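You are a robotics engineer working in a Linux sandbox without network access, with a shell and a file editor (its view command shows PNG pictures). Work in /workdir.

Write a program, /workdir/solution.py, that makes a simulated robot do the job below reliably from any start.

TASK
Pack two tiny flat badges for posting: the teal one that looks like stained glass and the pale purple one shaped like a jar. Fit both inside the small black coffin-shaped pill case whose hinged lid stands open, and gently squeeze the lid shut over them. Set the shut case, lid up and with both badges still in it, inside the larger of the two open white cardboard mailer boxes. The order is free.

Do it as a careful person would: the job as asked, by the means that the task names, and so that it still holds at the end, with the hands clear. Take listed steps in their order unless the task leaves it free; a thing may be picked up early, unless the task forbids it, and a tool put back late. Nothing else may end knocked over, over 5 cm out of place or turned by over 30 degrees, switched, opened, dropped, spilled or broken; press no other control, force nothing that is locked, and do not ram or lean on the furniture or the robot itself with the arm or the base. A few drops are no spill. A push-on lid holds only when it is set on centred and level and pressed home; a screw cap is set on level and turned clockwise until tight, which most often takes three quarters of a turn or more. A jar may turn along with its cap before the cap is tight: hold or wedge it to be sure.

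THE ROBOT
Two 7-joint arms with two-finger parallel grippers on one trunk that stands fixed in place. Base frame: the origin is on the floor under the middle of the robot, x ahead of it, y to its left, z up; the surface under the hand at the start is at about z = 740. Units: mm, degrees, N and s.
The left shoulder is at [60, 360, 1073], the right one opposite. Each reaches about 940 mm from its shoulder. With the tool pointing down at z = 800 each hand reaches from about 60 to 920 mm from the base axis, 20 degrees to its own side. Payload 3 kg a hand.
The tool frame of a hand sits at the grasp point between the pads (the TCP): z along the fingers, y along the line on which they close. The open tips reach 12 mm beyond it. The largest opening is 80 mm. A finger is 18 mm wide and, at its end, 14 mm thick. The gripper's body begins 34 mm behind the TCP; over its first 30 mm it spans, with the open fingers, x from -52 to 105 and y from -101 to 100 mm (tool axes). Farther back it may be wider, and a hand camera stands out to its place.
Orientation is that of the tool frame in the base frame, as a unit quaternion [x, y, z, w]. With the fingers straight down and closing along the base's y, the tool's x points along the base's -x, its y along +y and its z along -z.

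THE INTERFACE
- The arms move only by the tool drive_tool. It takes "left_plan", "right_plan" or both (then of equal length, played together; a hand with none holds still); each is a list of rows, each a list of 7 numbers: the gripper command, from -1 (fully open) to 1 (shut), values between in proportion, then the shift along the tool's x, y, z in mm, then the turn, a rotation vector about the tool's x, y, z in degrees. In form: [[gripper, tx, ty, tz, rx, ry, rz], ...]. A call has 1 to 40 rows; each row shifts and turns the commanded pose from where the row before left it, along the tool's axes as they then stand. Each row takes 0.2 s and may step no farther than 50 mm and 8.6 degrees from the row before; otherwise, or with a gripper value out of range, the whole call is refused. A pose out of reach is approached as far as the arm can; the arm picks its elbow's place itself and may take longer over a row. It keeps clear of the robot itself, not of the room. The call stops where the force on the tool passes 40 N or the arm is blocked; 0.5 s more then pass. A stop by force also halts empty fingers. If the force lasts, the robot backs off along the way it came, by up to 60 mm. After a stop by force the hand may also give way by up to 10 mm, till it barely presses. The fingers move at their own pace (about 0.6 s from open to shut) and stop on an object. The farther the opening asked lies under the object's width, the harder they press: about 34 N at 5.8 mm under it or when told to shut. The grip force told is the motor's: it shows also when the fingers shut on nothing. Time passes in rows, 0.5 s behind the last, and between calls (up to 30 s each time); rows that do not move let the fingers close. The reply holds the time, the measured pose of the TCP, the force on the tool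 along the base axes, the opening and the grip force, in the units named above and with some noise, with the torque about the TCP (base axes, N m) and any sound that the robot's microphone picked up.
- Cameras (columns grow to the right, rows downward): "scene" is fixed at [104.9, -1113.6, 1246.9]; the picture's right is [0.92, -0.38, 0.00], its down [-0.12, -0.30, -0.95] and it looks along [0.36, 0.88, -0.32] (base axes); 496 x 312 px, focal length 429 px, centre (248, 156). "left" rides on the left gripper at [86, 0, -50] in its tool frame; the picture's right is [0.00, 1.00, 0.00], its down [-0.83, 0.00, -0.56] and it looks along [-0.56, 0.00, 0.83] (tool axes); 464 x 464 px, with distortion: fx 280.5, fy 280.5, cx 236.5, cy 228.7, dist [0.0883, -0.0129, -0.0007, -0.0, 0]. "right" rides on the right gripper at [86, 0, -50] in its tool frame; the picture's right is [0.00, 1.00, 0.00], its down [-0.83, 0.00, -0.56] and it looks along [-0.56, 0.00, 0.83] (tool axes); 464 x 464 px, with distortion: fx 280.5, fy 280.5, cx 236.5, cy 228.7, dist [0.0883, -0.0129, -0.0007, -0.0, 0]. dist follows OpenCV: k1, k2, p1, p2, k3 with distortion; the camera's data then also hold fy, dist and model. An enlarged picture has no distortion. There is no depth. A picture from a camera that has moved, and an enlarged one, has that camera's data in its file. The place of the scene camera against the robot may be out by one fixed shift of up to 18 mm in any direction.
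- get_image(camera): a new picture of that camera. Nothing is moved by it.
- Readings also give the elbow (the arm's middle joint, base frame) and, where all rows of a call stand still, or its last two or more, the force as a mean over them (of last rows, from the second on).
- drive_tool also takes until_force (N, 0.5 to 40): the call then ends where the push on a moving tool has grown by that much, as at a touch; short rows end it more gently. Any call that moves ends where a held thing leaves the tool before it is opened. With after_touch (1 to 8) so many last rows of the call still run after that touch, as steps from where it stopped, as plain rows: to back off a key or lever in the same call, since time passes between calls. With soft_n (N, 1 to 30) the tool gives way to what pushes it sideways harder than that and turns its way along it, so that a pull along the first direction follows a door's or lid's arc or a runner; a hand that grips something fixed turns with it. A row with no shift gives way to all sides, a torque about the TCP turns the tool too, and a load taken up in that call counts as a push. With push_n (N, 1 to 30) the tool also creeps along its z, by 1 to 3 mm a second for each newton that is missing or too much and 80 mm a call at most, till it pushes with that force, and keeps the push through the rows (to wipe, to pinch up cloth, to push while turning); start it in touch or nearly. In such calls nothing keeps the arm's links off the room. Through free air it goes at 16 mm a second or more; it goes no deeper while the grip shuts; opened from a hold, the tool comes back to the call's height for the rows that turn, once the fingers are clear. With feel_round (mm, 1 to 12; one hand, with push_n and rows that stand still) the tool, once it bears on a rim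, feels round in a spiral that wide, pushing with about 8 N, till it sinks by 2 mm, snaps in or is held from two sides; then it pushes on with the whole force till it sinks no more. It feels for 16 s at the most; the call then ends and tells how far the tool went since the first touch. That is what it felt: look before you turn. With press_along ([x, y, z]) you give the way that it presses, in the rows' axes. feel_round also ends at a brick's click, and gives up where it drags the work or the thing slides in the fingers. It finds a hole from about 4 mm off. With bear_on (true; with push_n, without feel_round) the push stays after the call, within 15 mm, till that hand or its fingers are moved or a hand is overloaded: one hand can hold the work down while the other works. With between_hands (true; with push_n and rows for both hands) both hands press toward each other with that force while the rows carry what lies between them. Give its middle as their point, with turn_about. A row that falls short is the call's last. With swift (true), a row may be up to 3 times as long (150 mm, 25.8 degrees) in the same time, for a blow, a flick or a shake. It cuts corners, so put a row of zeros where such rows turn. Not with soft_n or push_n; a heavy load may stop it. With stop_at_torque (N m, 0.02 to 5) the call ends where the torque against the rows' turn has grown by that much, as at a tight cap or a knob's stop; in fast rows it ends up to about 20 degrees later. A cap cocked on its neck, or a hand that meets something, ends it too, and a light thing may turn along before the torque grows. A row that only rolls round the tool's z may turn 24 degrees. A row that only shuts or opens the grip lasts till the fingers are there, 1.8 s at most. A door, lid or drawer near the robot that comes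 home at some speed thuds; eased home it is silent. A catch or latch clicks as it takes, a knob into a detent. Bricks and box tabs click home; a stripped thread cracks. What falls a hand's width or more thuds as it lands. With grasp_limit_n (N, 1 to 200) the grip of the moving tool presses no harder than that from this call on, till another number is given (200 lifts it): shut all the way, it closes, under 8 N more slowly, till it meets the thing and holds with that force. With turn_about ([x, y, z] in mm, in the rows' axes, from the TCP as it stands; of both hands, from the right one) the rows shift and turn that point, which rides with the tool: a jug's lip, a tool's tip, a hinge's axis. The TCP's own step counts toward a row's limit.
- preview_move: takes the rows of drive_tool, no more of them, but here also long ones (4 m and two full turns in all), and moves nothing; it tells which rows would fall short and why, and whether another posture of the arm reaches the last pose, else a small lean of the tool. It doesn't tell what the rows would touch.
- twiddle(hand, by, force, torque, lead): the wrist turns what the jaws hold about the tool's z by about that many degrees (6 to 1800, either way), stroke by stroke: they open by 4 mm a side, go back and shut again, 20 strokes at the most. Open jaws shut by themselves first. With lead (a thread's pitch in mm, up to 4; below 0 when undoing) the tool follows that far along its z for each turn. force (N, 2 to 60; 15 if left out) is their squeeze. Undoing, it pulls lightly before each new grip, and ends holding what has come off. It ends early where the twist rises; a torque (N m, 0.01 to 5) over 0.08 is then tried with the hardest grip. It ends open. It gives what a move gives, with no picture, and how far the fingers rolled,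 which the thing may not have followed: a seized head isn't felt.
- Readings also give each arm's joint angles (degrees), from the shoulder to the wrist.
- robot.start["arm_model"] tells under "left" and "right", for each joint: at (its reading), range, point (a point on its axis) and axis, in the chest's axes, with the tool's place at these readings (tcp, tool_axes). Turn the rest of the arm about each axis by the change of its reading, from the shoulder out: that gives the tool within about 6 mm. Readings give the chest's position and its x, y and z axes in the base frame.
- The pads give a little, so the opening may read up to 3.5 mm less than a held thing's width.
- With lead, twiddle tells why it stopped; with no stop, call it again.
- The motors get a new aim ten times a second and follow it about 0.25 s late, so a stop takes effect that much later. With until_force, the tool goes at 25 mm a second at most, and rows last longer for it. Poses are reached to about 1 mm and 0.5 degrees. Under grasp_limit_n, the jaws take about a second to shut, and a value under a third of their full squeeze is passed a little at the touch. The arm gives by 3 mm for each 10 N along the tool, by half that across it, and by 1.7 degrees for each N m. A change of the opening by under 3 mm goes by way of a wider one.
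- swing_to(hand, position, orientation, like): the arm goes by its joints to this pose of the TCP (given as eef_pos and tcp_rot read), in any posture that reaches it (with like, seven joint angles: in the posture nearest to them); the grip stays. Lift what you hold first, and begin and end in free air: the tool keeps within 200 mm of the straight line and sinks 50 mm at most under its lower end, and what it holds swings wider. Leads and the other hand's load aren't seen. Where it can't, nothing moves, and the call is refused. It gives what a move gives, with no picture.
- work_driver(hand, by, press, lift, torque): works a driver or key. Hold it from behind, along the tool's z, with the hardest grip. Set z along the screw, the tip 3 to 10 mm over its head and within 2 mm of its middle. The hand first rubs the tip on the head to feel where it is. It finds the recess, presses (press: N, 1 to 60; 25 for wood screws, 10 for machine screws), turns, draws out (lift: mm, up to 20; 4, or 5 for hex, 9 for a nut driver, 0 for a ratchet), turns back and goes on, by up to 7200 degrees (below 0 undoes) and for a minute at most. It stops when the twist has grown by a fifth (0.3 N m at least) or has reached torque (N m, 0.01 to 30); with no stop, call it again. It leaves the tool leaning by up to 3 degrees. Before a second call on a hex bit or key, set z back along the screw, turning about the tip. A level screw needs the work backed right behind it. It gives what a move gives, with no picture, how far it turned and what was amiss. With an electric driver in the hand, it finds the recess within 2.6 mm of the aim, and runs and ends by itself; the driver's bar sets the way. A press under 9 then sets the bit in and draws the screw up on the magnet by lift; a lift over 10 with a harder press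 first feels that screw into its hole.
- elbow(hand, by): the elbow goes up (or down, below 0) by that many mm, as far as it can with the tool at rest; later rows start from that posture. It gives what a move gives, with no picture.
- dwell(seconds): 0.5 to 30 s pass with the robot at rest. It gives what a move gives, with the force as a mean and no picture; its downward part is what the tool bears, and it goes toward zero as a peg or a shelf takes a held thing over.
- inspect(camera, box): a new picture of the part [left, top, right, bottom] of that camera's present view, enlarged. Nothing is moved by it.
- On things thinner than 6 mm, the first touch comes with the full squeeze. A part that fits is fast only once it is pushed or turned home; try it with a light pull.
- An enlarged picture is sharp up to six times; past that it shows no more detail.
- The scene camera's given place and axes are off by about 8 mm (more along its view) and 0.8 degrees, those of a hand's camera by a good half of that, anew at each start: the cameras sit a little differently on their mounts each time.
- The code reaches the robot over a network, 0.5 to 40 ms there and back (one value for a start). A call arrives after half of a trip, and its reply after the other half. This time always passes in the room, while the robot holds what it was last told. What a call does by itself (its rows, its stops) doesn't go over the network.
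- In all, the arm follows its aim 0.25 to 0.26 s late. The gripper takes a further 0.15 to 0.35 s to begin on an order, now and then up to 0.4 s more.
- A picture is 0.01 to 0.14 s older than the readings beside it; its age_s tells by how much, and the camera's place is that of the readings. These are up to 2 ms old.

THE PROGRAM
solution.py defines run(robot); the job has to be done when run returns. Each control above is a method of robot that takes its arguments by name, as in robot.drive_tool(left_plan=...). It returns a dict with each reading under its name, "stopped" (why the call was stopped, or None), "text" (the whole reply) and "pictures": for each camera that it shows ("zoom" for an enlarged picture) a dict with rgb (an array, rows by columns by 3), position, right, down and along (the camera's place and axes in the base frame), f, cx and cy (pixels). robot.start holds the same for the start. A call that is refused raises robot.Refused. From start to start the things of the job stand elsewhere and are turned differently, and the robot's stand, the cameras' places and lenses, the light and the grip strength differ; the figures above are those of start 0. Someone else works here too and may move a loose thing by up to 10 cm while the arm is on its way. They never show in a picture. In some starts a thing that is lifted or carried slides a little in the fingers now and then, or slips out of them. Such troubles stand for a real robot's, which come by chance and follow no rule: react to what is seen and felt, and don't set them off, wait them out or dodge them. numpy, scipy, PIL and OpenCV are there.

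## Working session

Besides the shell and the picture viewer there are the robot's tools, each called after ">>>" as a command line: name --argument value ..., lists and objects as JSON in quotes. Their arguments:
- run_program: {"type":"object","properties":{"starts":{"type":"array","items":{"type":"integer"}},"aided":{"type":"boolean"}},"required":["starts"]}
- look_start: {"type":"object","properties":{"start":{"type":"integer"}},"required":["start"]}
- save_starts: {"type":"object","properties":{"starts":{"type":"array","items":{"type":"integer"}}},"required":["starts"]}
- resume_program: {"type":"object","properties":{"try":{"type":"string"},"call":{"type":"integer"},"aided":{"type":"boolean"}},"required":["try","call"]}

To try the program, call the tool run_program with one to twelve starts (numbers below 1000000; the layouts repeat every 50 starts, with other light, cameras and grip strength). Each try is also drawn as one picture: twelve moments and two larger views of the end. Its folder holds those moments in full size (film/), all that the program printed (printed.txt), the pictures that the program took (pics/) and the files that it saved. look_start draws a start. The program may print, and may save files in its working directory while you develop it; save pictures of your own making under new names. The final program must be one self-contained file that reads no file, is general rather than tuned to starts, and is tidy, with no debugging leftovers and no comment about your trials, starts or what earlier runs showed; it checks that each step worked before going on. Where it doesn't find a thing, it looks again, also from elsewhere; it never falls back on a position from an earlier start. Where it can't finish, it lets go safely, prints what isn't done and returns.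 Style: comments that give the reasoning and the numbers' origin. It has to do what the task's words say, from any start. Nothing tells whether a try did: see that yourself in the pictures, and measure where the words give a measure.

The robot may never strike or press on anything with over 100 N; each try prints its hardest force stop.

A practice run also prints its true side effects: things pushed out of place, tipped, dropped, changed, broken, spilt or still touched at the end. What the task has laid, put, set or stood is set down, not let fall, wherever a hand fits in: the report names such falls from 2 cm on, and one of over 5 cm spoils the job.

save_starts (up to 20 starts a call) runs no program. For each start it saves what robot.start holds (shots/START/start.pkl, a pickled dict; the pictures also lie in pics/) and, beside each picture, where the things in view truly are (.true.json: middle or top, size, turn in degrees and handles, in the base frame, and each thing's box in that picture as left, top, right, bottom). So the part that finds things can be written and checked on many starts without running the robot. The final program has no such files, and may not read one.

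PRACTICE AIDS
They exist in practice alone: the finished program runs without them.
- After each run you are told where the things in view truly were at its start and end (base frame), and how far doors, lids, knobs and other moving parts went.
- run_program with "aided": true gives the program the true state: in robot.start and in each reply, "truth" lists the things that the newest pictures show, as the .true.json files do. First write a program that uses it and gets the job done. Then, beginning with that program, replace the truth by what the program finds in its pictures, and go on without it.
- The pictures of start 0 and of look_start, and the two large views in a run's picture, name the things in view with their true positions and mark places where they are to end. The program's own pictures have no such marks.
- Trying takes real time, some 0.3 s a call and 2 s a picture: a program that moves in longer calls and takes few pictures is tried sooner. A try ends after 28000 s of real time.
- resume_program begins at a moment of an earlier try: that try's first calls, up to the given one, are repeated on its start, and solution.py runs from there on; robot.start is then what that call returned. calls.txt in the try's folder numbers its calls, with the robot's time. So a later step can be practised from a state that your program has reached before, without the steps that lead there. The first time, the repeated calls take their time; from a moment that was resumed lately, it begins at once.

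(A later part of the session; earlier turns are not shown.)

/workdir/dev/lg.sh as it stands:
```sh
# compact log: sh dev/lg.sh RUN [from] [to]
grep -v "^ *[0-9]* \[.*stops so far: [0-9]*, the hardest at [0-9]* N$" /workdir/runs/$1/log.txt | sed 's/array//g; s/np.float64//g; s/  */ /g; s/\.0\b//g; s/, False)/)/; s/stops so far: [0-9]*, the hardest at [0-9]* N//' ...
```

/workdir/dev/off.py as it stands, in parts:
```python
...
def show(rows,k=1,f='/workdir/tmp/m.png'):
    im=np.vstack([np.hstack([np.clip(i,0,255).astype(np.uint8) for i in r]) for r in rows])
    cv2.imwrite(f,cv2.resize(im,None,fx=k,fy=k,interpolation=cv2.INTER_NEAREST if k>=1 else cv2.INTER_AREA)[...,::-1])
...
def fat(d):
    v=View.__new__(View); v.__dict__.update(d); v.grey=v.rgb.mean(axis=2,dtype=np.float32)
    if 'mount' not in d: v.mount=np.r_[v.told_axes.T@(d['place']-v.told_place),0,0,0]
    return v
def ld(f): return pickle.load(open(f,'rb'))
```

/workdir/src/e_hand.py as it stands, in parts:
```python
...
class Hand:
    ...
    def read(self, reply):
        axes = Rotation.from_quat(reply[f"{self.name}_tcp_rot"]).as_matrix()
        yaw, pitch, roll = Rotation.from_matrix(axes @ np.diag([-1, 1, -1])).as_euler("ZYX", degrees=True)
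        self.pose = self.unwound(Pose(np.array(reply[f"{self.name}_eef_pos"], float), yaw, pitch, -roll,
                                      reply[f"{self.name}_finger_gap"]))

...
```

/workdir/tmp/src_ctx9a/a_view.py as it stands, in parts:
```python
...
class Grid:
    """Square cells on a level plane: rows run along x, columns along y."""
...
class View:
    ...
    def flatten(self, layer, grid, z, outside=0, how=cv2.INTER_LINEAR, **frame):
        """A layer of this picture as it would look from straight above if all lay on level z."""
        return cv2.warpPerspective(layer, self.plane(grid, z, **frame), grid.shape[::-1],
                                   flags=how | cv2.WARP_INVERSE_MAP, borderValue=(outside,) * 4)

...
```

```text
truly, parts that move: pill case lid turns from 0 (shut) to 115 (open) degrees: 115 at the start, 0 to 115 on the way, -0 at the end; right dust flap of the large white mailer box turns from 0 (shut) to 200 (open) degrees: 125 at the start, 125 to 125 on the way, 125 at the end; key ring turns from -80 (shut) to 80 (open) degrees: -0.1 at the start, -0.1 to 0 on the way, 0 at the end; pen button slides from 0 (shut) to 5 (open) mm: -0 at the start, -0 to -0 on the way, -0 at the end; tuck of the large white mailer box turns from 0 (shut) to 90 (open) degrees: 86 at the start, 86 to 86 on the way, 86 at the end; key ring turns from -80 (shut) to 80 (open) degrees: -0.1 at the start, -0.1 to -0.1 on the way, -0.1 at the end; key ring turns from -80 (shut) to 80 (open) degrees: 0 at the start, 0 to 0 on the way, 0 at the end; lid of the large white mailer box turns from 0 (shut) to 205 (open) degrees: 192.4 at the start, 192.4 to 192.5 on the way, 192.5 at the end
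Setback: the teal badge is not under the fingertips.
Done.

start 308: the program ran to its end; ended at 305 s after 175 calls; force stops 0; side effects: none; picture: runs/032_start308/film.png
truly, at the start (base frame, mm): stained glass badge middle [489.0, -360.0, 741.0], turned 33.0 degrees; hinged pill case middle [653.0, 181.0, 748.0], turned 39.0 degrees; pill case lid middle [629.0, 161.0, 772.0], turned to 115.0 degrees (shut 0.0, open 115.0); large white mailer box top [800.0, -111.0, 762.0], turned -132.0 degrees; right dust flap of the large white mailer box middle [737.0, -177.0, 844.0], turned to 125.0 degrees (shut 0.0, open 200.0); coffin box lid middle [509.0, 448.0, 782.0], turned -90.0 degrees; spider pen middle [506.0, 302.0, 747.0], turned -95.0 degrees; lid of the large white mailer box middle [722.0, -40.0, 817.0], turned to 192.4 degrees (shut 0.0, open 205.0); sticky note pack middle [510.0, 346.0, 744.0], turned -90.0 degrees; pen button middle [579.0, 297.0, 746.0], slid to -0.0 (shut 0.0, open 5.0); bookmark middle [535.0, 273.0, 745.0], turned -90.0 degrees; skull charm middle [571.0, 334.0, 743.0], turned -90.0 degrees; feather page marker middle [501.0, 287.0, 743.0], turned -90.0 degrees; feather page marker middle [502.0, 284.0, 742.0], turned -90.0 degrees; feather page marker middle [504.0, 279.0, 741.0], turned -90.0 degrees; zombie charm middle [587.0, 364.0, 741.0], turned -90.0 degrees
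truly, at the end (base frame, mm): hinged pill case middle [817.0, -101.0, 770.0], turned -27.0 degrees; pill case lid middle [816.0, -99.0, 781.0], turned to -0.0 degrees (shut 0.0, open 115.0); large white mailer box top [801.0, -111.0, 762.0], turned -132.0 degrees; coffin box lid middle [509.0, 448.0, 782.0], turned -90.0 degrees; coffin box middle [509.0, 448.0, 759.0], turned -90.0 degrees; ghost earrings on card middle [485.0, 393.0, 747.0], turned -90.0 degrees; oval ghost plaque middle [520.0, -700.0, 742.0], turned -90.0 degrees; printed zip pouch middle [505.0, 606.0, 756.0], its own corners [[448.0, 691.0, 753.0], [420.0, 530.0, 754.0], [598.0, 501.0, 759.0], [607.0, 733.0, 757.0]], 97% lying open; cat keychain middle [501.0, -498.0, 742.0], turned -90.0 degrees; sticky note pack middle [510.0, 346.0, 744.0], turned -90.0 degrees; key ring middle [554.0, -506.0, 742.0], turned to 0.0 degrees (shut -80.0, open 80.0); rag doll charm middle [592.0, 403.0, 747.0], turned -90.0 degrees; spider pen middle [506.0, 302.0, 747.0], turned -95.0 degrees; feather page marker middle [501.0, 287.0, 743.0], turned -90.0 degrees; zombie charm middle [587.0, 364.0, 741.0], turned -90.0 degrees; skull charm middle [571.0, 334.0, 743.0], turned -90.0 degrees
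truly, parts that move: pill case lid turns from 0 (shut) to 115 (open) degrees: 115 at the start, 0 to 115 on the way, -0 at the end; right dust flap of the large white mailer box turns from 0 (shut) to 200 (open) degrees: 125 at the start, 125 to 125 on the way, 125 at the end; lid of the large white mailer box turns from 0 (shut) to 205 (open) degrees: 192.4 at the start, 192.4 to 192.5 on the way, 192.5 at the end; pen button slides from 0 (shut) to 5 (open) mm: -0 at the start, -0 to -0 on the way, -0 at the end; key ring turns from -80 (shut) to 80 (open) degrees: -0.1 at the start, -0.1 to 0 on the way, 0 at the end; tuck of the large white mailer box turns from 0 (shut) to 90 (open) degrees: 86 at the start, 86 to 86 on the way, 86 at the end; key ring turns from -80 (shut) to 80 (open) degrees: 0 at the start, 0 to 0 on the way, 0 at the end; key ring turns from -80 (shut) to 80 (open) degrees: -0.1 at the start, -0.1 to -0.1 on the way, -0.1 at the end
Done.

start 309: the program ran to its end; ended at 806 s after 445 calls; force stops 0; side effects: heart keychain was pushed out of place; heart keychain ring was changed; picture: runs/032_start309/film.png
truly, at the start (base frame, mm): stained glass badge middle [403.0, -189.0, 741.0], turned 176.0 degrees; hinged pill case middle [570.0, 124.0, 748.0], turned -90.0 degrees; skull jar badge middle [516.0, 102.0, 741.0], turned 90.0 degrees; pill case lid middle [570.0, 155.0, 772.0], turned to 115.0 degrees (shut 0.0, open 115.0); large white mailer box top [750.0, -110.0, 762.0], turned -132.0 degrees; right dust flap of the large white mailer box middle [687.0, -177.0, 844.0], turned to 125.0 degrees (shut 0.0, open 200.0); heart box lid middle [420.0, 131.0, 786.0], turned -90.0 degrees; lid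 of the large white mailer box middle [672.0, -40.0, 817.0], turned to 192.4 degrees (shut 0.0, open 205.0); key ring middle [448.0, 240.0, 742.0], turned to -0.1 degrees (shut -80.0, open 80.0); bookmark middle [485.0, 273.0, 745.0], turned -90.0 degrees; spider pen middle [456.0, 302.0, 747.0], turned -95.0 degrees; feather page marker middle [451.0, 287.0, 743.0], turned -90.0 degrees; feather page marker middle [454.0, 279.0, 741.0], turned -90.0 degrees; feather page marker middle [452.0, 284.0, 742.0], turned -90.0 degrees; pen button middle [529.0, 297.0, 746.0], slid to -0.0 (shut 0.0, open 5.0); web heart keychain middle [392.0, 227.0, 742.0], turned -90.0 degrees
truly, at the end (base frame, mm): stained glass badge middle [491.0, 214.0, 741.0], turned -136.0 degrees; hinged pill case middle [595.0, 190.0, 748.0], turned -34.0 degrees; skull jar badge middle [516.0, 102.0, 741.0], turned 90.0 degrees; pill case lid middle [568.0, 207.0, 772.0], turned to 115.0 degrees (shut 0.0, open 115.0); coffin box lid middle [459.0, 448.0, 782.0], turned -90.0 degrees; coffin box middle [459.0, 448.0, 759.0], turned -90.0 degrees; ghost earrings on card middle [435.0, 393.0, 747.0], turned -90.0 degrees; oval ghost plaque middle [470.0, -700.0, 742.0], turned -90.0 degrees; printed zip pouch middle [454.0, 606.0, 756.0], its own corners [[398.0, 691.0, 753.0], [370.0, 530.0, 754.0], [548.0, 501.0, 759.0], [557.0, 733.0, 757.0]], 97% lying open; cat keychain middle [451.0, -498.0, 742.0], turned -90.0 degrees; rag doll charm middle [542.0, 403.0, 747.0], turned -90.0 degrees; sticky note pack middle [460.0, 346.0, 744.0], turned -90.0 degrees; key ring middle [505.0, -506.0, 742.0], turned to 0.0 degrees (shut -80.0, open 80.0); skeleton leg middle [588.0, 411.0, 754.0],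 turned to -15.0 degrees (shut -45.0, open 45.0); potion bottle ornament middle [597.0, 478.0, 748.0], turned -90.0 degrees; zombie charm middle [536.0, 364.0, 741.0], turned -90.0 degrees
truly, parts that move: pill case lid turns from 0 (shut) to 115 (open) degrees: 115 at the start, 115 to 115 on the way, 115 at the end; right dust flap of the large white mailer box turns from 0 (shut) to 200 (open) degrees: 125 at the start, 125 to 125 on the way, 125 at the end; lid of the large white mailer box turns from 0 (shut) to 205 (open) degrees: 192.4 at the start, 192.4 to 192.4 on the way, 192.4 at the end; key ring turns from -80 (shut) to 80 (open) degrees: -0.1 at the start, -0.1 to 65.4 on the way, 0 at the end; pen button slides from 0 (shut) to 5 (open) mm: -0 at the start, -0 to -0 on the way, -0 at the end; skeleton leg turns from -45 (shut) to 45 (open) degrees: -15 at the start, -15 to -15 on the way, -15 at the end; tuck of the large white mailer box turns from 0 (shut) to 90 (open) degrees: 86 at the start, 86 to 86 on the way, 86 at the end; key ring turns from -80 (shut) to 80 (open) degrees: 0 at the start, 0 to 0 on the way, 0 at the end
Setback: the right hand met something at [594. 156. 763.].
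Setback: the pill case is not where it was.
Setback: the teal badge slipped out of the fingers.
Setback: the teal badge is not where it was.
Setback: the teal badge is not where it was.
Setback: the fingers shut to 0.1 mm, which is not the teal badge.
Setback: the fingers shut to 0.1 mm, which is not the teal badge.
Setback: the fingers shut to 0.1 mm, which is not the teal badge.
Setback: the fingers shut to 0.0 mm, which is not the teal badge.
Setback: the right hand met something at [493. 217. 756.].
Setback: the fingers shut to 0.1 mm, which is not the teal badge.
Setback: the fingers shut to 0.1 mm, which is not the teal badge.
Setback: the fingers shut to 0.0 mm, which is not the teal badge.
Setback: the fingers shut to 0.0 mm, which is not the teal badge.
Setback: the fingers shut to 0.0 mm, which is not the teal badge.
Setback: the fingers shut to 0.1 mm, which is not the teal badge.
Not done: the teal badge was not found; the teal badge is not in the case; the jar badge is not in the case; the lid is not shut; the case is not in the mailer.

start 310: the program ran to its end; ended at 372 s after 225 calls; force stops 0; side effects: none; picture: runs/032_start310/film.png
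truly, at the start (base frame, mm): stained glass badge middle [436.0, -124.0, 741.0], turned -121.0 degrees; hinged pill case middle [602.0, 43.0, 748.0], turned -132.0 degrees; skull jar badge middle [448.0, -177.0, 741.0], turned -102.0 degrees; pill case lid middle [622.0, 67.0, 772.0], turned to 115.0 degrees (shut 0.0, open 115.0); large white mailer box top [750.0, -211.0, 762.0], turned -132.0 degrees; right dust flap of the large white mailer box middle [687.0, -277.0, 844.0], turned to 125.0 degrees (shut 0.0, open 200.0); plush bat middle [727.0, 186.0, 793.0]; sealed tube of pins middle [636.0, 217.0, 756.0], turned -65.0 degrees; pen button middle [529.0, 197.0, 746.0], slid to -0.0 (shut 0.0, open 5.0); string doll middle [658.0, 185.0, 752.0], turned -90.0 degrees; bookmark middle [485.0, 173.0, 745.0], turned -90.0 degrees; skull charm middle [521.0, 234.0, 743.0], turned -90.0 degrees; skeleton leg middle [592.0, 286.0, 753.0], turned to 9.3 degrees (shut -45.0, open 45.0); spider pen middle [456.0, 202.0, 747.0], turned -95.0 degrees; zombie charm middle [537.0, 264.0, 741.0], turned -90.0 degrees; skeleton arm middle [650.0, 275.0, 753.0], turned to 0.8 degrees (shut -45.0, open 45.0)
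truly, at the end (base frame, mm): stained glass badge middle [748.0, -206.0, 766.0], turned 153.0 degrees; hinged pill case middle [751.0, -201.0, 770.0], turned 154.0 degrees; skull jar badge middle [749.0, -206.0, 769.0], turned 163.0 degrees; pill case lid middle [752.0, -203.0, 781.0], turned to -0.0 degrees (shut 0.0, open 115.0); coffin box lid middle [459.0, 348.0, 782.0], turned -90.0 degrees; printed zip pouch middle [455.0, 506.0, 756.0], its own corners [[398.0, 591.0, 753.0], [370.0, 430.0, 754.0], [548.0, 401.0, 759.0], [557.0, 633.0, 757.0]], 97% lying open; cat keychain middle [451.0, -598.0, 742.0], turned -90.0 degrees; key ring middle [504.0, -606.0, 742.0], turned to 0.0 degrees (shut -80.0, open 80.0); coffin box middle [459.0, 348.0, 759.0], turned -90.0 degrees; skeleton sock middle [467.0, 619.0, 747.0], its own corners [[399.0, 647.0, 741.0], [344.0, 517.0, 738.0], [629.0, 602.0, 747.0], [641.0, 670.0, 742.0]], 100% lying open; back long flap of the tall grey carton middle [672.0, 736.0, 976.0], turned to 91.0 degrees (shut 0.0, open 200.0); postage stamp badge middle [550.0, -500.0, 741.0], turned -90.0 degrees; ghost earrings on card middle [435.0, 293.0, 747.0], turned -90.0 degrees; oval ghost plaque middle [470.0, -800.0, 742.0], turned -90.0 degrees; skeleton hand on backing card middle [613.0, 514.0, 743.0], turned -90.0 degrees; potion bottle ornament middle [597.0, 378.0, 748.0], turned -90.0 degrees
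truly, parts that move: pill case lid turns from 0 (shut) to 115 (open) degrees: 115 at the start, -0 to 115 on the way, -0 at the end; right dust flap of the large white mailer box turns from 0 (shut) to 200 (open) degrees: 125 at the start, 125 to 125 on the way, 125 at the end; pen button slides from 0 (shut) to 5 (open) mm: -0 at the start, -0 to -0 on the way, -0 at the end; skeleton leg turns from -45 (shut) to 45 (open) degrees: 9.3 at the start, 9.3 to 9.3 on the way, 9.3 at the end; skeleton arm turns from -45 (shut) to 45 (open) degrees: 0.8 at the start, 0.8 to 0.8 on the way, 0.8 at the end; back long flap of the tall grey carton turns from 0 (shut) to 200 (open) degrees: 91 at the start, 91 to 91 on the way, 91 at the end; right end flap of the tall grey carton turns from 0 (shut) to 200 (open) degrees: 100 at the start, 100 to 100 on the way, 100 at the end; key ring turns from -80 (shut) to 80 (open) degrees: -0.1 at the start, -0.1 to 0 on the way, 0 at the end
Setback: the jar badge has slid in the fingers.
Done.

start 312: the program ran to its end; ended at 301 s after 180 calls; force stops 0; side effects: none; picture: runs/032_start312/film.png
truly, at the start (base frame, mm): stained glass badge middle [529.0, -361.0, 741.0], turned 5.0 degrees; hinged pill case middle [724.0, 143.0, 748.0], turned -139.0 degrees; skull jar badge middle [593.0, 71.0, 741.0], turned -41.0 degrees; pill case lid middle [747.0, 165.0, 772.0], turned to 115.0 degrees (shut 0.0, open 115.0); large white mailer box top [800.0, -161.0, 762.0], turned -132.0 degrees; right dust flap of the large white mailer box middle [737.0, -227.0, 844.0], turned to 125.0 degrees (shut 0.0, open 200.0); tuck of the large white mailer box middle [678.0, -50.0, 806.0], turned to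 86.0 degrees (shut 0.0, open 90.0); lid of the large white mailer box middle [722.0, -90.0, 817.0], turned to 192.4 degrees (shut 0.0, open 205.0); heart box lid middle [470.0, 81.0, 786.0], turned -90.0 degrees; steel rod middle [649.0, -2.0, 744.0], turned -90.0 degrees; key ring middle [498.0, 190.0, 742.0], turned to -0.1 degrees (shut -80.0, open 80.0); feather page marker middle [501.0, 237.0, 743.0], turned -90.0 degrees; spider pen middle [506.0, 252.0, 747.0], turned -95.0 degrees; feather page marker middle [502.0, 234.0, 742.0], turned -90.0 degrees; feather page marker middle [504.0, 229.0, 741.0], turned -90.0 degrees; web heart keychain middle [442.0, 177.0, 742.0], turned -90.0 degrees
truly, at the end (base frame, mm): hinged pill case middle [810.0, -145.0, 770.0], turned 153.0 degrees; skull jar badge middle [809.0, -152.0, 769.0], turned -17.0 degrees; pill case lid middle [810.0, -147.0, 781.0], turned to -0.0 degrees (shut 0.0, open 115.0); coffin box lid middle [509.0, 398.0, 782.0], turned -90.0 degrees; printed zip pouch middle [505.0, 556.0, 756.0], its own corners [[448.0, 641.0, 753.0], [420.0, 480.0, 754.0], [598.0, 451.0, 759.0], [607.0, 683.0, 757.0]], 97% lying open; coffin box middle [509.0, 398.0, 759.0], turned -90.0 degrees; cat keychain middle [501.0, -548.0, 742.0], turned -90.0 degrees; ghost earrings on card middle [485.0, 343.0, 747.0], turned -90.0 degrees; key ring middle [554.0, -556.0, 742.0], turned to 0.0 degrees (shut -80.0, open 80.0); oval ghost plaque middle [520.0, -750.0, 742.0], turned -90.0 degrees; sticky note pack middle [510.0, 296.0, 744.0], turned -90.0 degrees; rag doll charm middle [592.0, 353.0, 747.0], turned -90.0 degrees; skeleton sock middle [517.0, 669.0, 747.0], its own corners [[449.0, 697.0, 741.0],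 [394.0, 567.0, 738.0], [679.0, 652.0, 747.0], [691.0, 720.0, 742.0]], 100% lying open; potion bottle ornament middle [647.0, 428.0, 748.0], turned -90.0 degrees; potion bottle ornament middle [653.0, 444.0, 744.0], turned -90.0 degrees; skeleton leg middle [638.0, 361.0, 754.0], turned to -15.0 degrees (shut -45.0, open 45.0)
truly, parts that move: pill case lid turns from 0 (shut) to 115 (open) degrees: 115 at the start, -0 to 115 on the way, -0 at the end; right dust flap of the large white mailer box turns from 0 (shut) to 200 (open) degrees: 125 at the start, 125 to 125 on the way, 125 at the end; tuck of the large white mailer box turns from 0 (shut) to 90 (open) degrees: 86 at the start, 86 to 86 on the way, 86 at the end; lid of the large white mailer box turns from 0 (shut) to 205 (open) degrees: 192.4 at the start, 192.4 to 192.6 on the way, 192.6 at the end; key ring turns from -80 (shut) to 80 (open) degrees: -0.1 at the start, -0.1 to 0 on the way, 0 at the end; skeleton leg turns from -45 (shut) to 45 (open) degrees: -15 at the start, -15 to 9.3 on the way, -15 at the end; pen button slides from 0 (shut) to 5 (open) mm: -0 at the start, -0 to -0 on the way, -0 at the end; left dust flap of the large white mailer box turns from 0 (shut) to 200 (open) degrees: 96 at the start, 96 to 96 on the way, 96 at the end
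Setback: the pill case is not where it was.
Done.

start 313: the program ran to its end; ended at 447 s after 259 calls; force stops 0; side effects: none; picture: runs/032_start313/film.png
truly, at the start (base frame, mm): stained glass badge middle [553.0, -365.0, 741.0], turned 38.0 degrees; hinged pill case middle [746.0, 106.0, 748.0], turned -13.0 degrees; skull jar badge middle [485.0, -127.0, 741.0], turned -107.0 degrees; pill case lid middle [715.0, 112.0, 772.0], turned to 115.0 degrees (shut 0.0, open 115.0); large white mailer box top [800.0, -160.0, 762.0], turned -132.0 degrees; heart box lid middle [470.0, 81.0, 786.0], turned -90.0 degrees; bookmark middle [535.0, 223.0, 745.0], turned -90.0 degrees; pen button middle [579.0, 247.0, 746.0], slid to -0.0 (shut 0.0, open 5.0); spider pen middle [506.0, 252.0, 747.0], turned -95.0 degrees; key ring middle [498.0, 190.0, 742.0], turned to -0.1 degrees (shut -80.0, open 80.0); feather page marker middle [504.0, 229.0, 741.0], turned -90.0 degrees; feather page marker middle [502.0, 234.0, 742.0], turned -90.0 degrees; feather page marker middle [501.0, 237.0, 743.0], turned -90.0 degrees; skull charm middle [571.0, 285.0, 743.0], turned -90.0 degrees; sticky note pack middle [510.0, 296.0, 744.0], turned -90.0 degrees; heart box middle [470.0, 81.0, 761.0], turned -90.0 degrees
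truly, at the end (base frame, mm): hinged pill case middle [812.0, -154.0, 770.0], turned -27.0 degrees; pill case lid middle [811.0, -152.0, 781.0], turned to -0.0 degrees (shut 0.0, open 115.0); coffin box lid middle [509.0, 398.0, 782.0], turned -90.0 degrees; printed zip pouch middle [504.0, 556.0, 756.0], its own corners [[448.0, 641.0, 753.0], [420.0, 480.0, 754.0], [598.0, 451.0, 759.0], [607.0, 683.0, 757.0]], 97% lying open; coffin box middle [509.0, 398.0, 759.0], turned -90.0 degrees; cat keychain middle [501.0, -548.0, 742.0], turned -90.0 degrees; ghost earrings on card middle [485.0, 343.0, 747.0], turned -90.0 degrees; key ring middle [555.0, -556.0, 742.0], turned to 0.0 degrees (shut -80.0, open 80.0); oval ghost plaque middle [520.0, -750.0, 742.0], turned -90.0 degrees; sticky note pack middle [510.0, 296.0, 744.0], turned -90.0 degrees; rag doll charm middle [592.0, 353.0, 747.0], turned -90.0 degrees; skeleton sock middle [517.0, 669.0, 747.0], its own corners [[449.0, 698.0, 741.0], [394.0, 567.0, 738.0], [678.0, 652.0, 747.0], [691.0, 720.0, 742.0]], 100% lying open; potion bottle ornament middle [647.0, 428.0, 748.0], turned -90.0 degrees; zombie charm middle [586.0, 314.0, 741.0], turned -90.0 degrees; spider pen middle [506.0, 252.0, 747.0], turned -95.0 degrees; postage stamp badge middle [600.0, -450.0, 741.0], turned -90.0 degrees
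truly, parts that move: pill case lid turns from 0 (shut) to 115 (open) degrees: 115 at the start, 0 to 115 on the way, -0 at the end; pen button slides from 0 (shut) to 5 (open) mm: -0 at the start, -0 to -0 on the way, -0 at the end; key ring turns from -80 (shut) to 80 (open) degrees: -0.1 at the start, -0.1 to 0 on the way, 0 at the end; tuck of the large white mailer box turns from 0 (shut) to 90 (open) degrees: 86 at the start, 86 to 86 on the way, 86 at the end; key ring turns from -80 (shut) to 80 (open) degrees: 0 at the start, 0 to 0 on the way, 0 at the end; lid of the large white mailer box turns from 0 (shut) to 205 (open) degrees: 192.4 at the start, 192.4 to 192.4 on the way, 192.4 at the end; key ring turns from -80 (shut) to 80 (open) degrees: -0.1 at the start, -0.1 to -0.1 on the way, -0.1 at the end; right dust flap of the large white mailer box turns from 0 (shut) to 200 (open) degrees: 125 at the start, 125 to 125 on the way, 125 at the end
Setback: the teal badge does not show in the case.
Setback: the jar badge slipped out of the fingers.
Setback: the jar badge has slid in the fingers.
Setback: the jar badge slipped out of the fingers.
Setback: the jar badge is no longer under the hand.
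Done.

start 314: the program ran to its end; ended at 280 s after 171 calls; force stops 0; side effects: none; picture: runs/032_start314/film.png
truly, at the start (base frame, mm): stained glass badge middle [455.0, -169.0, 741.0], turned -118.0 degrees; hinged pill case middle [689.0, 85.0, 748.0], turned 136.0 degrees; skull jar badge middle [610.0, 18.0, 741.0], turned -80.0 degrees; pill case lid middle [712.0, 64.0, 772.0], turned to 115.0 degrees (shut 0.0, open 115.0); large white mailer box top [800.0, -211.0, 762.0], turned -132.0 degrees; coffin box lid middle [509.0, 348.0, 782.0], turned -90.0 degrees; skeleton leg middle [638.0, 311.0, 754.0], turned to -15.0 degrees (shut -45.0, open 45.0); skeleton leg middle [642.0, 286.0, 753.0], turned to 9.3 degrees (shut -45.0, open 45.0); rag doll charm middle [592.0, 303.0, 747.0], turned -90.0 degrees; jointed skeleton toy middle [701.0, 325.0, 774.0], turned -90.0 degrees; zombie charm middle [587.0, 264.0, 741.0], turned -90.0 degrees; skull charm middle [571.0, 234.0, 743.0], turned -90.0 degrees; skeleton arm middle [700.0, 275.0, 753.0], turned to 0.8 degrees (shut -45.0, open 45.0); coffin box middle [509.0, 348.0, 759.0], turned -90.0 degrees; skeleton arm middle [697.0, 351.0, 756.0], turned to 0.0 degrees (shut -45.0, open 45.0); sealed tube of pins middle [686.0, 217.0, 756.0], turned -65.0 degrees
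truly, at the end (base frame, mm): stained glass badge middle [801.0, -203.0, 766.0], turned 138.0 degrees; hinged pill case middle [802.0, -199.0, 770.0], turned 152.0 degrees; skull jar badge middle [801.0, -202.0, 769.0], turned 163.0 degrees; pill case lid middle [803.0, -201.0, 781.0], turned to -0.0 degrees (shut 0.0, open 115.0); coffin box lid middle [509.0, 348.0, 782.0], turned -90.0 degrees; printed zip pouch middle [505.0, 506.0, 756.0], its own corners [[448.0, 591.0, 753.0], [420.0, 430.0, 754.0], [598.0, 401.0, 759.0], [607.0, 633.0, 757.0]], 97% lying open; cat keychain middle [501.0, -598.0, 742.0], turned -90.0 degrees; coffin box middle [509.0, 348.0, 759.0], turned -90.0 degrees; key ring middle [554.0, -606.0, 742.0], turned to 0.0 degrees (shut -80.0, open 80.0); skeleton sock middle [517.0, 619.0, 747.0], its own corners [[449.0, 647.0, 741.0], [394.0, 517.0, 738.0], [679.0, 602.0, 747.0], [691.0, 670.0, 742.0]], 100% lying open; ghost earrings on card middle [485.0, 293.0, 747.0], turned -90.0 degrees; oval ghost plaque middle [520.0, -800.0, 742.0], turned -90.0 degrees; postage stamp badge middle [600.0, -500.0, 741.0], turned -90.0 degrees; skeleton sock middle [529.0, 677.0, 741.0], its own corners [[437.0, 717.0, 742.0], [382.0, 600.0, 708.0], [696.0, 630.0, 746.0], [708.0, 719.0, 743.0]], 100% lying open; back long flap of the tall grey carton middle [722.0, 736.0, 976.0], turned to 91.0 degrees (shut 0.0, open 200.0); potion bottle ornament middle [647.0, 378.0, 748.0], turned -90.0 degrees
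truly, parts that move: pill case lid turns from 0 (shut) to 115 (open) degrees: 115 at the start, -0 to 115 on the way, -0 at the end; skeleton leg turns from -45 (shut) to 45 (open) degrees: -15 at the start, -15 to -15 on the way, -15 at the end; skeleton leg turns from -45 (shut) to 45 (open) degrees: 9.3 at the start, 9.3 to 9.3 on the way, 9.3 at the end; skeleton arm turns from -45 (shut) to 45 (open) degrees: 0.8 at the start, 0.8 to 0.8 on the way, 0.8 at the end; skeleton arm turns from -45 (shut) to 45 (open) degrees: 0 at the start, 0 to 0 on the way, 0 at the end; back long flap of the tall grey carton turns from 0 (shut) to 200 (open) degrees: 91 at the start, 91 to 91 on the way, 91 at the end; key ring turns from -80 (shut) to 80 (open) degrees: -0.1 at the start, -0.1 to 0 on the way, 0 at the end; pen button slides from 0 (shut) to 5 (open) mm: -0 at the start, -0 to -0 on the way, -0 at the end
Setback: the pill case is not where it was.
Done.
```

```bash
cd /workdir; sh dev/lg.sh 032_start306 | grep -v level | grep -v lies_in | grep -v "way right\|way left" | cut -c1-150 | head -170
```

```text
#0 survey
 [554.4 178.6 740. 259.9 115. ] {'teal badge': ([341.8, 11.9, 740. , 72.5]), 'jar badge': ([392.5, -49.2, 740. , 8.7])} [ 700.6 -110.2 760.6 47.8]
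#48 pick_badge teal badge right
 51 sight teal badge [340.8 11.6 740. 72.5] ([341, 12, 741], -106, 0)
 way 0 0 29
 55 [341.4, 11.3, 752.4] 29 stopped in row 12 (rig..touch
 grip [341.9 12. 752.3] 18.4
#59 lay_badge right
 62 sight pill case [554.7 179.1 740. 260. 115. ] 0.99 ([554, 178, 748], -94, 0, 115)
 slid 0
 66 [560.8, 178.6, 755.5] 18.4 stopped in row 23 (rig..touch
 70 sight pill case [554.5 179.6 740. 260. 115. ] 0.98 ([554, 178, 748], -94, 0, 115)
#70 pick_badge jar badge right
 73 sight jar badge [390.3 -49. 740. 8.7] ([392, -49, 741], 22, 0)
 way 0 0 38
 77 [389.9, -49.3, 752.3] 38.2 stopped in row 15 (rig..touch
 grip [389.4 -49.3 752.4] 15.8
 80 [389.9, -49.2, 776] 0 stopped in row 5 (right hand): the held thing left the tool; the commanded pose is now the measured one
 !! the jar badge slipped out of the fingers
#80 look_round jar badge
 91 sight jar badge [405.2 -39.1 740. 24. ] ([406, -40, 741], 38, 0)
#91 pick_badge jar badge right
 96 sight jar badge [407.2 -38.9 740. 24. ] ([406, -40, 741], 38, 0)
 !! the jar badge is no longer under the hand
#98 look_round jar badge
 109 sight jar badge [358.5 27.2 740. 35.3] ([359, 27, 741], 48, 0)
#109 nudge_badge jar badge
 nudge ('right', 45, 0, 0, ([366.5, 3.2, 740. , 60.3]))
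 115 [359, 27.3, 754.3] 0.2 stopped in row 18 (rig..touch
#118 look_round jar badge
 127 sight jar badge [364.3 5.4 740. 57.3] ([365, 5, 741], 72, 0)
#127 pick_badge jar badge right
 130 sight jar badge [364.2 4.3 740. 57.3] ([365, 5, 741], 72, 0)
 way 0 -5 38
 134 [363.8, 3.7, 753.1] 37.8 stopped in row 12 (rig..touch
 grip [363.8 3.7 753.1] 15.5
 138 [364.2, 4.6, 794.5] 0 stopped in row 2 (right hand): the held thing left the tool; the commanded pose is now the measured one
 !! the jar badge slipped out of the fingers
#138 look_round jar badge
 147 sight jar badge [364.4 6.2 740. 68.7] ([365, 7, 741], 80, 0)
#147 pick_badge jar badge left
 152 sight jar badge [365.4 8.2 740. 68.7] ([365, 7, 741], 80, 0)
 way 180 0 38
 156 [366.1, 8.3, 752.3] 37.4 stopped in row 11 (lef..touch
 grip [366.1 8.3 752.3] 15.8
#160 lay_badge left
 163 sight pill case [554. 179.2 740. 259.9 115. ] 0.9 ([554, 178, 748], -94, 0, 115)
 slid None
 !! the jar badge has slid in the fingers
#165 put_down left
 170 [366.2, 7.7, 752.3] 15.8 stopped in row 15 (lef..touch
 174 sight jar badge [366.2 7.6 740. 68.7] ([366, 7, 741], 87, 0)
#174 pick_badge jar badge left
 177 sight jar badge [365.9 8. 740. 68.7] ([366, 7, 741], 87, 0)
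 way 180 0 38
 181 [366.4, 7.7, 752.3] 37.8 stopped in row 13 (lef..touch
 grip [366.9 8.7 752.4] 15.8
#185 lay_badge left
 188 sight pill case [554.3 179.5 740. 259.9 115. ] 0.88 ([554, 178, 748], -94, 0, 115)
 slid None
 !! the jar badge has slid in the fingers
#190 put_down left
 195 [366.2, 6.2, 752.4] 15.8 stopped in row 11 (lef..touch
 199 sight jar badge [365.8 5.3 740. 68.7] ([366, 4, 741], 88, 0)
#199 pick_badge jar badge left
 202 sight jar badge [365.7 5.3 740. 68.7] ([366, 4, 741], 88, 0)
 way 180 0 38
 206 [365.4, 4.4, 752.5] 37.8 stopped in row 13 (lef..touch
 grip [365.4 4.4 752.5] 16
#210 lay_badge left
 213 sight pill case [554.3 179.2 740. 259.9 115. ] 0.87 ([554, 178, 748], -94, 0, 115)
 slid None
 !! the jar badge has slid in the fingers
#215 put_down left
 217 [367, 4.7, 792] 0 stopped in row 3 (left hand): the held thing left the tool; the commanded pose is now the measured one
 !! the jar badge slipped out of the fingers
#217 look_round jar badge
 228 sight jar badge [367.8 13.8 740. 77.7] ([369, 14, 741], 91, 0)
#228 pick_badge jar badge left
 233 sight jar badge [368.5 15.1 740. 77.7] ([369, 14, 741], 91, 0)
 way 180 5 38
 237 [368.4, 15.2, 753] 38 stopped in row 10 (lef..touch
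 grip [368.4 15.1 753. ] 15.7
#241 lay_badge left
 244 sight pill case [554.1 179.4 740. 260. 115. ] 0.86 ([554, 178, 748], -94, 0, 115)
 slid None
 !! the jar badge has slid in the fingers
#246 put_down left
 251 [360.4, 16.5, 753.1] 15.7 stopped in row 18 (lef..touch
 255 sight jar badge [360.7 20.6 740. 77.7] ([361, 20, 741], 97, 0)
#255 pick_badge jar badge right
 260 sight jar badge [360.5 18.2 740. 77.7] ([361, 20, 741], 97, 0)
 way 0 -5 38
 264 [359.1, 17.5, 753.2] 37.7 stopped in row 10 (rig..touch
 grip [359.1 16.3 753.5] 15.7
 267 [359.8, 17.8, 776.3] 0.2 stopped in row 5 (right hand): the held thing left the tool; the commanded pose is now the measured one
 !! the jar badge slipped out of the fingers
#267 look_round jar badge
 276 sight jar badge [358.3 21.4 740. 81.2] ([359, 22, 741], 96, 0)
#276 pick_badge jar badge left
 281 sight jar badge [358.8 23.3 740. 81.2] ([359, 22, 741], 96, 0)
 way 180 5 38
 285 [359.4, 22.7, 753.1] 37.5 stopped in row 14 (lef..touch
 grip [358.2 23.2 753.1] 15.9
#289 lay_badge left
 292 sight pill case [554.2 179.4 740. 260.2 115. ] 0.82 ([554, 178, 748], -94, 0, 115)
 slid None
 !! the jar badge has slid in the fingers
#294 put_down left
 299 [359.8, 17.4, 753] 15.9 stopped in row 18 (lef..touch
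 303 sight jar badge [359.5 17. 740. 81.2] ([360, 16, 741], 100, 0)
#303 pick_badge jar badge left
 306 sight jar badge [359.6 17.3 740. 81.2] ([360, 16, 741], 100, 0)
 way 180 5 38
 310 [358.8, 16.6, 753.3] 37.6 stopped in row 9 (left..touch
 grip [359.1 17.6 753.1] 16.1
 313 [359.3, 17.9, 779.6] 0.1 stopped in row 5 (left hand): the held thing left the tool; the commanded pose is now the measured one
 !! the jar badge slipped out of the fingers
#313 look_round jar badge
 324 sight jar badge [358.6 17.7 740. 85.2] ([360, 18, 741], 101, 0)
#324 pick_badge jar badge left
 329 sight jar badge [359.2 19.1 740. 85.2] ([360, 18, 741], 101, 0)
 way 180 5 38
 333 [359.4, 17.6, 753] 37.7 stopped in row 11 (lef..touch
 grip [359.4 17.6 753.1] 15.5
#337 put_down left
 342 [359.8, 20.1, 752.9] 15.5 stopped in row 19 (lef..touch
 346 sight jar badge [359.5 21.8 740. 85.2] ([360, 21, 741], 104, 0)
#346 pick_badge jar badge left
 349 sight jar badge [359.5 22.1 740. 85.2] ([360, 21, 741], 104, 0)
 way 180 5 38
 353 [359.8, 21.1, 753.1] 37.9 stopped in row 11 (lef..touch
 grip [359.9 21.1 753.2] 15.9
#357 lay_badge left
 360 sight pill case [554.1 179.1 740. 259.8 115. ] 0.88 ([554, 178, 748], -94, 0, 115)
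 slid None
 !! the jar badge has slid in the fingers
#362 put_down left
 367 [358.8, 12.3, 753.3] 15.9 stopped in row 17 (lef..touch
 371 sight jar badge [358.7 14.5 740. 85.2] ([359, 14, 741], 104, 0)
#371 pick_badge jar badge left
 374 sight jar badge [359. 14.9 740. 85.2] ([359, 14, 741], 104, 0)
 way 180 0 38
 378 [358.8, 15, 752.3] 37.9 stopped in row 14 (lef..touch
 grip [359.2 15.4 752.4] 15.9
#382 lay_badge left
 385 sight pill case [554.1 179.4 740. 259.9 115. ] 0.87 ([554, 178, 748], -94, 0, 115)
 slid None
 !! the jar badge has slid in the fingers
#387 put_down left
 392 [359.7, 6.9, 752.2] 15.9 stopped in row 14 (lef..touch
 396 sight jar badge [359.7 10. 740. 85.2] ([360, 9, 741], 104, 0)
#396 pick_badge jar badge left
 399 sight jar badge [359.5 9.7 740. 85.2] ([360, 9, 741], 104, 0)
 way 180 0 38
 403 [359.7, 9, 752.3] 37.9 stopped in row 12 (lef..touch
 grip [359.1 9.3 752.5] 15.6
#407 put_down left
 412 [359.5, 10.6, 752.1] 15.6 stopped in row 17 (lef..touch
 416 sight jar badge [359.3 11. 740. 85.2] ([360, 10, 741], 104, 0)
#416 pick_badge jar badge left
 419 sight jar badge [359.2 11.4 740. 85.2] ([360, 10, 741], 104, 0)
 way 180 0 38
 423 [359.8, 11.3, 752.4] 37.6 stopped in row 9 (left..touch
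 grip [359.8 11.3 752.4] 15.8
#427 put_down left
 432 [360.2, 3.8, 752.1] 15.8 stopped in row 18 (lef..touch
 436 sight jar badge [359.7 3.3 740. 85.2] ([360, 2, 741], 104, 0)
#436 pick_badge jar badge left
 439 sight jar badge [359.7 3.6 740. 85.2] ([360, 2, 741], 104, 0)
```

```bash
cd /workdir && sh dev/lg.sh 032_start309 | grep -v level | grep -v lies_in | cut -c1-150 | head -75
```

```text
#0 survey
 [571.5 126. 740. 262.9 115. ] {'teal badge': ([ 402.9, -188.2, 740. , -0.9]), 'jar badge': ([517.3, 102.8, 740. , 70.2])} [ 750.4 -109.3 761.3 47.8]
 drag None
 drag None
 drag ('left', 30, 0, 0, 80, ([595.5, 150. , 740. , 262.9, 115. ]), ([4.2, 4.2]))
#48 slide_case left
 51 sight pill case [571.1 126.3 740. 263. 115. ] 0.87 ([570, 124, 748], -90, 0, 115)
 61 sight pill case [593.7 148. 740. 277.3 115. ] 0.79 ([593, 146, 748], -76, 0, 115)
 drag ('right', 180, 0, 0, 6, ([593.7, 156. , 740. , 325.3, 115. ]), ([0. , 0.9]))
#61 slide_case right
 66 sight pill case [592.3 147.7 740. 277.3 115. ] 0.95 ([593, 146, 748], -76, 0, 115)
 72 [593.9, 156.2, 762.7] 44.4 stopped in row 3 (righ..touch
 !! the right hand met something at [594. 156. 763.]
 drag ('left', 0, 0, 0, 6, ([585.7, 160. , 740. , 325.3, 115. ]), ([-0.5, 0.5]))
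#72 slide_case left
 77 sight pill case [593.4 157.1 740. 314.8 115. ] 0.95 ([594, 155, 748], -38, 0, 115)
 !! the pill case is not where it was
 drag ('right', 180, 0, 0, 6, ([593.4, 173.1, 740. , 314.8, 115. ]), ([0. , 0.8]))
#77 slide_case right
 82 sight pill case [592.1 156.7 740. 315.1 115. ] 0.97 ([594, 155, 748], -38, 0, 115)
 92 sight pill case [578.3 159.8 740. 316.2 115. ] 0.95 ([580, 158, 748], -37, 0, 115)
 drag ('right', 180, 0, 0, 6, ([578.3, 175.8, 740. , 316.2, 115. ]), ([0. , 0.8]))
#92 slide_case right
 95 sight pill case [578.5 159.5 740. 316.3 115. ] 0.99 ([580, 158, 748], -37, 0, 115)
 105 sight pill case [575.4 174.8 740. 317.9 115. ] 0.97 ([577, 174, 748], -36, 0, 115)
#105 pick_badge teal badge right
 108 sight teal badge [ 402.3 -188.7 740. -0.9] ([403, -189, 741], 176, 0)
 way 0 0 38
 112 [403.2, -189.1, 752.5] 38.6 stopped in row 9 (righ..touch
 grip [ 403.1 -189.7 752.5] 18.2
#116 lay_badge right
 way right 178 0 0 26 12
 117 [545.1, 111.1, 822.2] 4.7 stopped in row 19 (right hand): the held thing left the tool; the commanded pose is now the measured one
 !! the teal badge slipped out of the fingers
#117 look_round teal badge
 128 sight teal badge None ([461, 231, 744], -150, 18)
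#128 survey
 [577.1 174.8 740. 317.5 115. ] {'teal badge': ([462.3, 233.6, 740. , 9.1]), 'jar badge': ([516.8, 102.4, 740. , 78.3])} [ 750.5 -109.2 760. 47.8]
#176 nudge_badge teal badge
 nudge ('right', 90, 4, 13, ([486.3, 225.6, 740. , 21.1]))
 180 [460, 244.1, 758.2] 0 stopped in row 7 (righ..touch
#183 look_round teal badge
 194 sight teal badge [486.3 225.8 740. 56.5] ([487, 223, 744], -140, 13)
 drag ('right', 180, 0, 0, 6, ([593.1, 190.8, 740. , 317.5, 115. ]), ([1.8, 1.8]))
#194 slide_case right
 199 sight pill case [575.4 174.8 740. 317.9 115. ] 0.98 ([577, 174, 748], -36, 0, 115)
 209 sight pill case [593.2 191. 740. 319.2 115. ] 0.98 ([595, 190, 748], -34, 0, 115)
#209 pick_badge teal badge right
 212 sight teal badge [485. 225.2 740. 176.2] ([487, 223, 744], -140, 13)
 !! the teal badge is not where it was
#212 pick_badge teal badge right
 215 sight teal badge [485.9 226.2 740. 49.3] ([487, 223, 744], -140, 13)
 !! the teal badge is not where it was
#215 pick_badge teal badge right
 218 sight teal badge [483.6 224.9 740. 49.3] ([487, 223, 744], -140, 13)
 way 165 -5 38
 222 [483.5, 225.9, 756.4] 37.8 stopped in row 8 (righ..touch
 !! the fingers shut to 0.1 mm, which is not the teal badge
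#224 look_round teal badge
 235 sight teal badge [492.7 216. 740. 55.7] ([492, 215, 741], -127, 0)
#235 pick_badge teal badge right
 240 sight teal badge [492.1 216. 740. 55.7] ([492, 215, 741], -127, 0)
 way 165 -5 38
 244 [492.8, 217.1, 756.2] 37.8 stopped in row 6 (righ..touch
 !! the fingers shut to 0.1 mm, which is not the teal badge
#246 look_round teal badge
 257 sight teal badge [492.8 215.8 740. 54.5] ([492, 215, 741], -127, 0)
#257 pick_badge teal badge right
 262 sight teal badge [492.2 215.8 740. 54.5] ([492, 215, 741], -127, 0)
 way 165 -5 38
 266 [492.6, 216.3, 756.2] 38.5 stopped in row 6 (righ..touch
 !! the fingers shut to 0.1 mm, which is not the teal badge
#268 look_round teal badge
 279 sight teal badge [492.8 216. 740. 50.7] ([492, 215, 741], -127, 0)
#279 pick_badge teal badge right
```

```bash
cd /workdir && cat dev/off.py | head -60; ls runs/032_start306/*slid.pkl; sh dev/lg.sh 032_start306 | grep -v level | grep -v lies_in | cut -c1-150 | tail -62 | grep -v "way "
```

```text
import sys,pickle,time,glob,os,warnings,types
warnings.simplefilter('ignore')
exec(''.join(open(f).read() for f in sorted(glob.glob('/workdir/src/*.py'))))
np.set_printoptions(suppress=True,precision=2,linewidth=200)
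CT=np.array([[0,1,0],[-.8265,0,-.5629],[-.5629,0,.8265]]).T
def mk(r,mount=np.zeros(6),gap=80):
    p=list(r['pictures'].values())[0]
    R=Rotation.from_matrix(np.column_stack([p['right'],p['down'],p['along']])@CT.T).as_matrix()
    return View(p,mount,p['position']-R@CAMERA_AT,R,gap)
def views(run):
    d=pickle.load(open(f'/workdir/runs/{run}/survey.pkl','rb')); V=[]
    for h in ('left','right'):
        v=[mk(r) for r in d[h]]; d[h+'mount']=calibrate(v); V+=v
    return V,d
def tr(d,name):
    for r in d['left']+d['right']:
        for e in r['truth']:
            if e['name']==name: return e
def hands():
    r=types.SimpleNamespace(start=pickle.load(open('/workdir/shots/3/start.pkl','rb')))
    return Hand(r,'left'),Hand(r,'right')
def col(a,lo,hi):
    m=np.isnan(a); o=cv2.applyColorMap(np.clip(np.nan_to_num((a-lo)/(hi-lo))*255,0,255).astype(np.uint8),cv2.COLORMAP_TURBO)[...,::-1].copy(); o[m]=0; return o
def mapim(m):
    im=col(m.top,735,880); im[m.bare]=90; return im[::-1,::-1]
def show(rows,k=1,f='/workdir/tmp/m.png'):
    im=np.vstack([np.hstack([np.clip(i,0,255).astype(np.uint8) for i in r]) for r in rows])
    cv2.imwrite(f,cv2.resize(im,None,fx=k,fy=k,interpolation=cv2.INTER_NEAREST if k>=1 else cv2.INTER_AREA)[...,::-1])
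def draw(v,parts,common=False,im=None,c=(255,255,0)):
    im=v.rgb.copy() if im is None else im
    mix,n=outline_of(v,parts,common)
    for u in v.project(mix@np.vstack(parts)):
        if 0<=u[0]<im.shape[1]-1 and 0<=u[1]<im.shape[0]-1: im[int(round(u[1])),int(round(u[0]))]=c
    return im
def fat(d):
    v=View.__new__(View); v.__dict__.update(d); v.grey=v.rgb.mean(axis=2,dtype=np.float32)
    if 'mount' not in d: v.mount=np.r_[v.told_axes.T@(d['place']-v.told_place),0,0,0]
    return v
def ld(f): return pickle.load(open(f,'rb'))
runs/032_start306/064_slid.pkl
runs/032_start306/165_slid.pkl
runs/032_start306/190_slid.pkl
runs/032_start306/215_slid.pkl
runs/032_start306/246_slid.pkl
runs/032_start306/294_slid.pkl
runs/032_start306/362_slid.pkl
runs/032_start306/387_slid.pkl
runs/032_start306/512_slid.pkl
runs/032_start306/558_slid.pkl
runs/032_start306/594_slid.pkl
runs/032_start306/596_slid.pkl
 463 [360.3, 3.9, 752.4] 37.7 stopped in row 15 (lef..touch
 grip [360.5 3.9 752.4] 15.7
#467 put_down left
 472 [360.4, 3.9, 752.3] 15.7 stopped in row 19 (lef..touch
 476 sight jar badge [360.2 3.1 740. 85.2] ([360, 2, 741], 104, 0)
#476 pick_badge jar badge left
 479 sight jar badge [360. 3.1 740. 85.2] ([360, 2, 741], 104, 0)
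 483 [360.5, 3.5, 752.5] 37.8 stopped in row 9 (left..touch
 grip [359.9 3.2 752.6] 15.7
#487 put_down left
 492 [359.4, 3, 752.4] 15.7 stopped in row 18 (lef..touch
 496 sight jar badge [358.9 3.2 740. 85.2] ([359, 2, 741], 104, 0)
#496 pick_badge jar badge left
 499 sight jar badge [358.9 3. 740. 85.2] ([359, 2, 741], 104, 0)
 503 [359.5, 3.2, 752.4] 37.8 stopped in row 14 (lef..touch
 grip [360.3 3. 752.4] 15.8
#507 lay_badge left
 510 sight pill case [554.2 179.2 740. 259.9 115. ] 0.87 ([554, 178, 748], -94, 0, 115)
 slid 8.5
 !! the jar badge has slid in the fingers
#512 put_down left
 517 [357.2, 3, 752.4] 15.8 stopped in row 14 (lef..touch
 521 sight jar badge [357.3 5.2 740. 85.2] ([358, 4, 741], 104, 0)
#521 pick_badge jar badge left
 524 sight jar badge [357.3 5.6 740. 85.2] ([358, 4, 741], 104, 0)
 528 [358.2, 5.2, 752.6] 37.7 stopped in row 13 (lef..touch
 grip [357.3 5.2 752.4] 15.9
 531 [357.7, 5, 778.4] 0.2 stopped in row 5 (left hand): the held thing left the tool; the commanded pose is now the measured one
 !! the jar badge slipped out of the fingers
#531 look_round jar badge
 542 sight jar badge [355.8 7.6 740. -88.9] ([357, 8, 741], 103, 0)
#542 pick_badge jar badge right
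 545 sight jar badge [356.8 5.9 740. -88.9] ([357, 8, 741], 103, 0)
 549 [357.7, 5.4, 753.1] 37.6 stopped in row 10 (rig..touch
 grip [357.2 5.2 752.9] 15.8
#553 lay_badge right
 556 sight pill case [554.6 179.5 740. 260. 115. ] 0.99 ([554, 178, 748], -94, 0, 115)
 slid 0
 560 [561.4, 178.9, 758.2] 15.8 stopped in row 15 (rig..touch
 564 sight pill case [554.4 179.5 740. 260. 115. ] 0.96 ([554, 178, 748], -94, 0, 115)
#564 squeeze_lid
 567 sight pill case [554.4 180.3 740. 259.8 115. ] 0.73 ([554, 178, 748], -94, 0, 115)
 576 [566.7, 172.1, 768.2] 41.4 heard: click
 580 sight pill case [555.4 182.5 740. 258.8 0. ] 0.64 ([554, 181, 748], -94, 0, 0)
#580 lift_case
 583 sight pill case [553.9 182.8 740. 259.2 0. ] 0.9 ([554, 181, 748], -94, 0, 0)
 grip [559. 184.2 763.2] 39.9
#590 stow_case right
 594 box (([ 700.2, -110. , 760.7, 47.8]), (0.7162162162162162))
 slid 6
 596 box (([ 700.3, -110.2, 761.1, 47.7]), (0.7))
 slid 6.5
 599 [705.8, -104.8, 797.8] 39.8 stopped in row 18 (rig..touch
 in box True ([704, -112, 770], -27, 0, -0)
```

```bash
cd /workdir && cat > tmp/s1.py <<'E'
exec(open('dev/off.py').read())
r0,r1=[],[]
for n in (165,190,215,246,294,362,387,512,558):
    a,b,sh=ld(f'runs/032_start306/{n:03d}_slid.pkl'); a,b=fat(a),fat(b)
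    g=Grid((-26,-16),(26,16),0.25)
    f=lambda v:v.flatten(v.rgb,g,sh[:,2].min(),axes=v.axes,origin=v.tcp)
    r0.append(f(a)); r1.append(f(b))
show([r0,r1],1)
E
python tmp/s1.py
```

```text
(no output)
```

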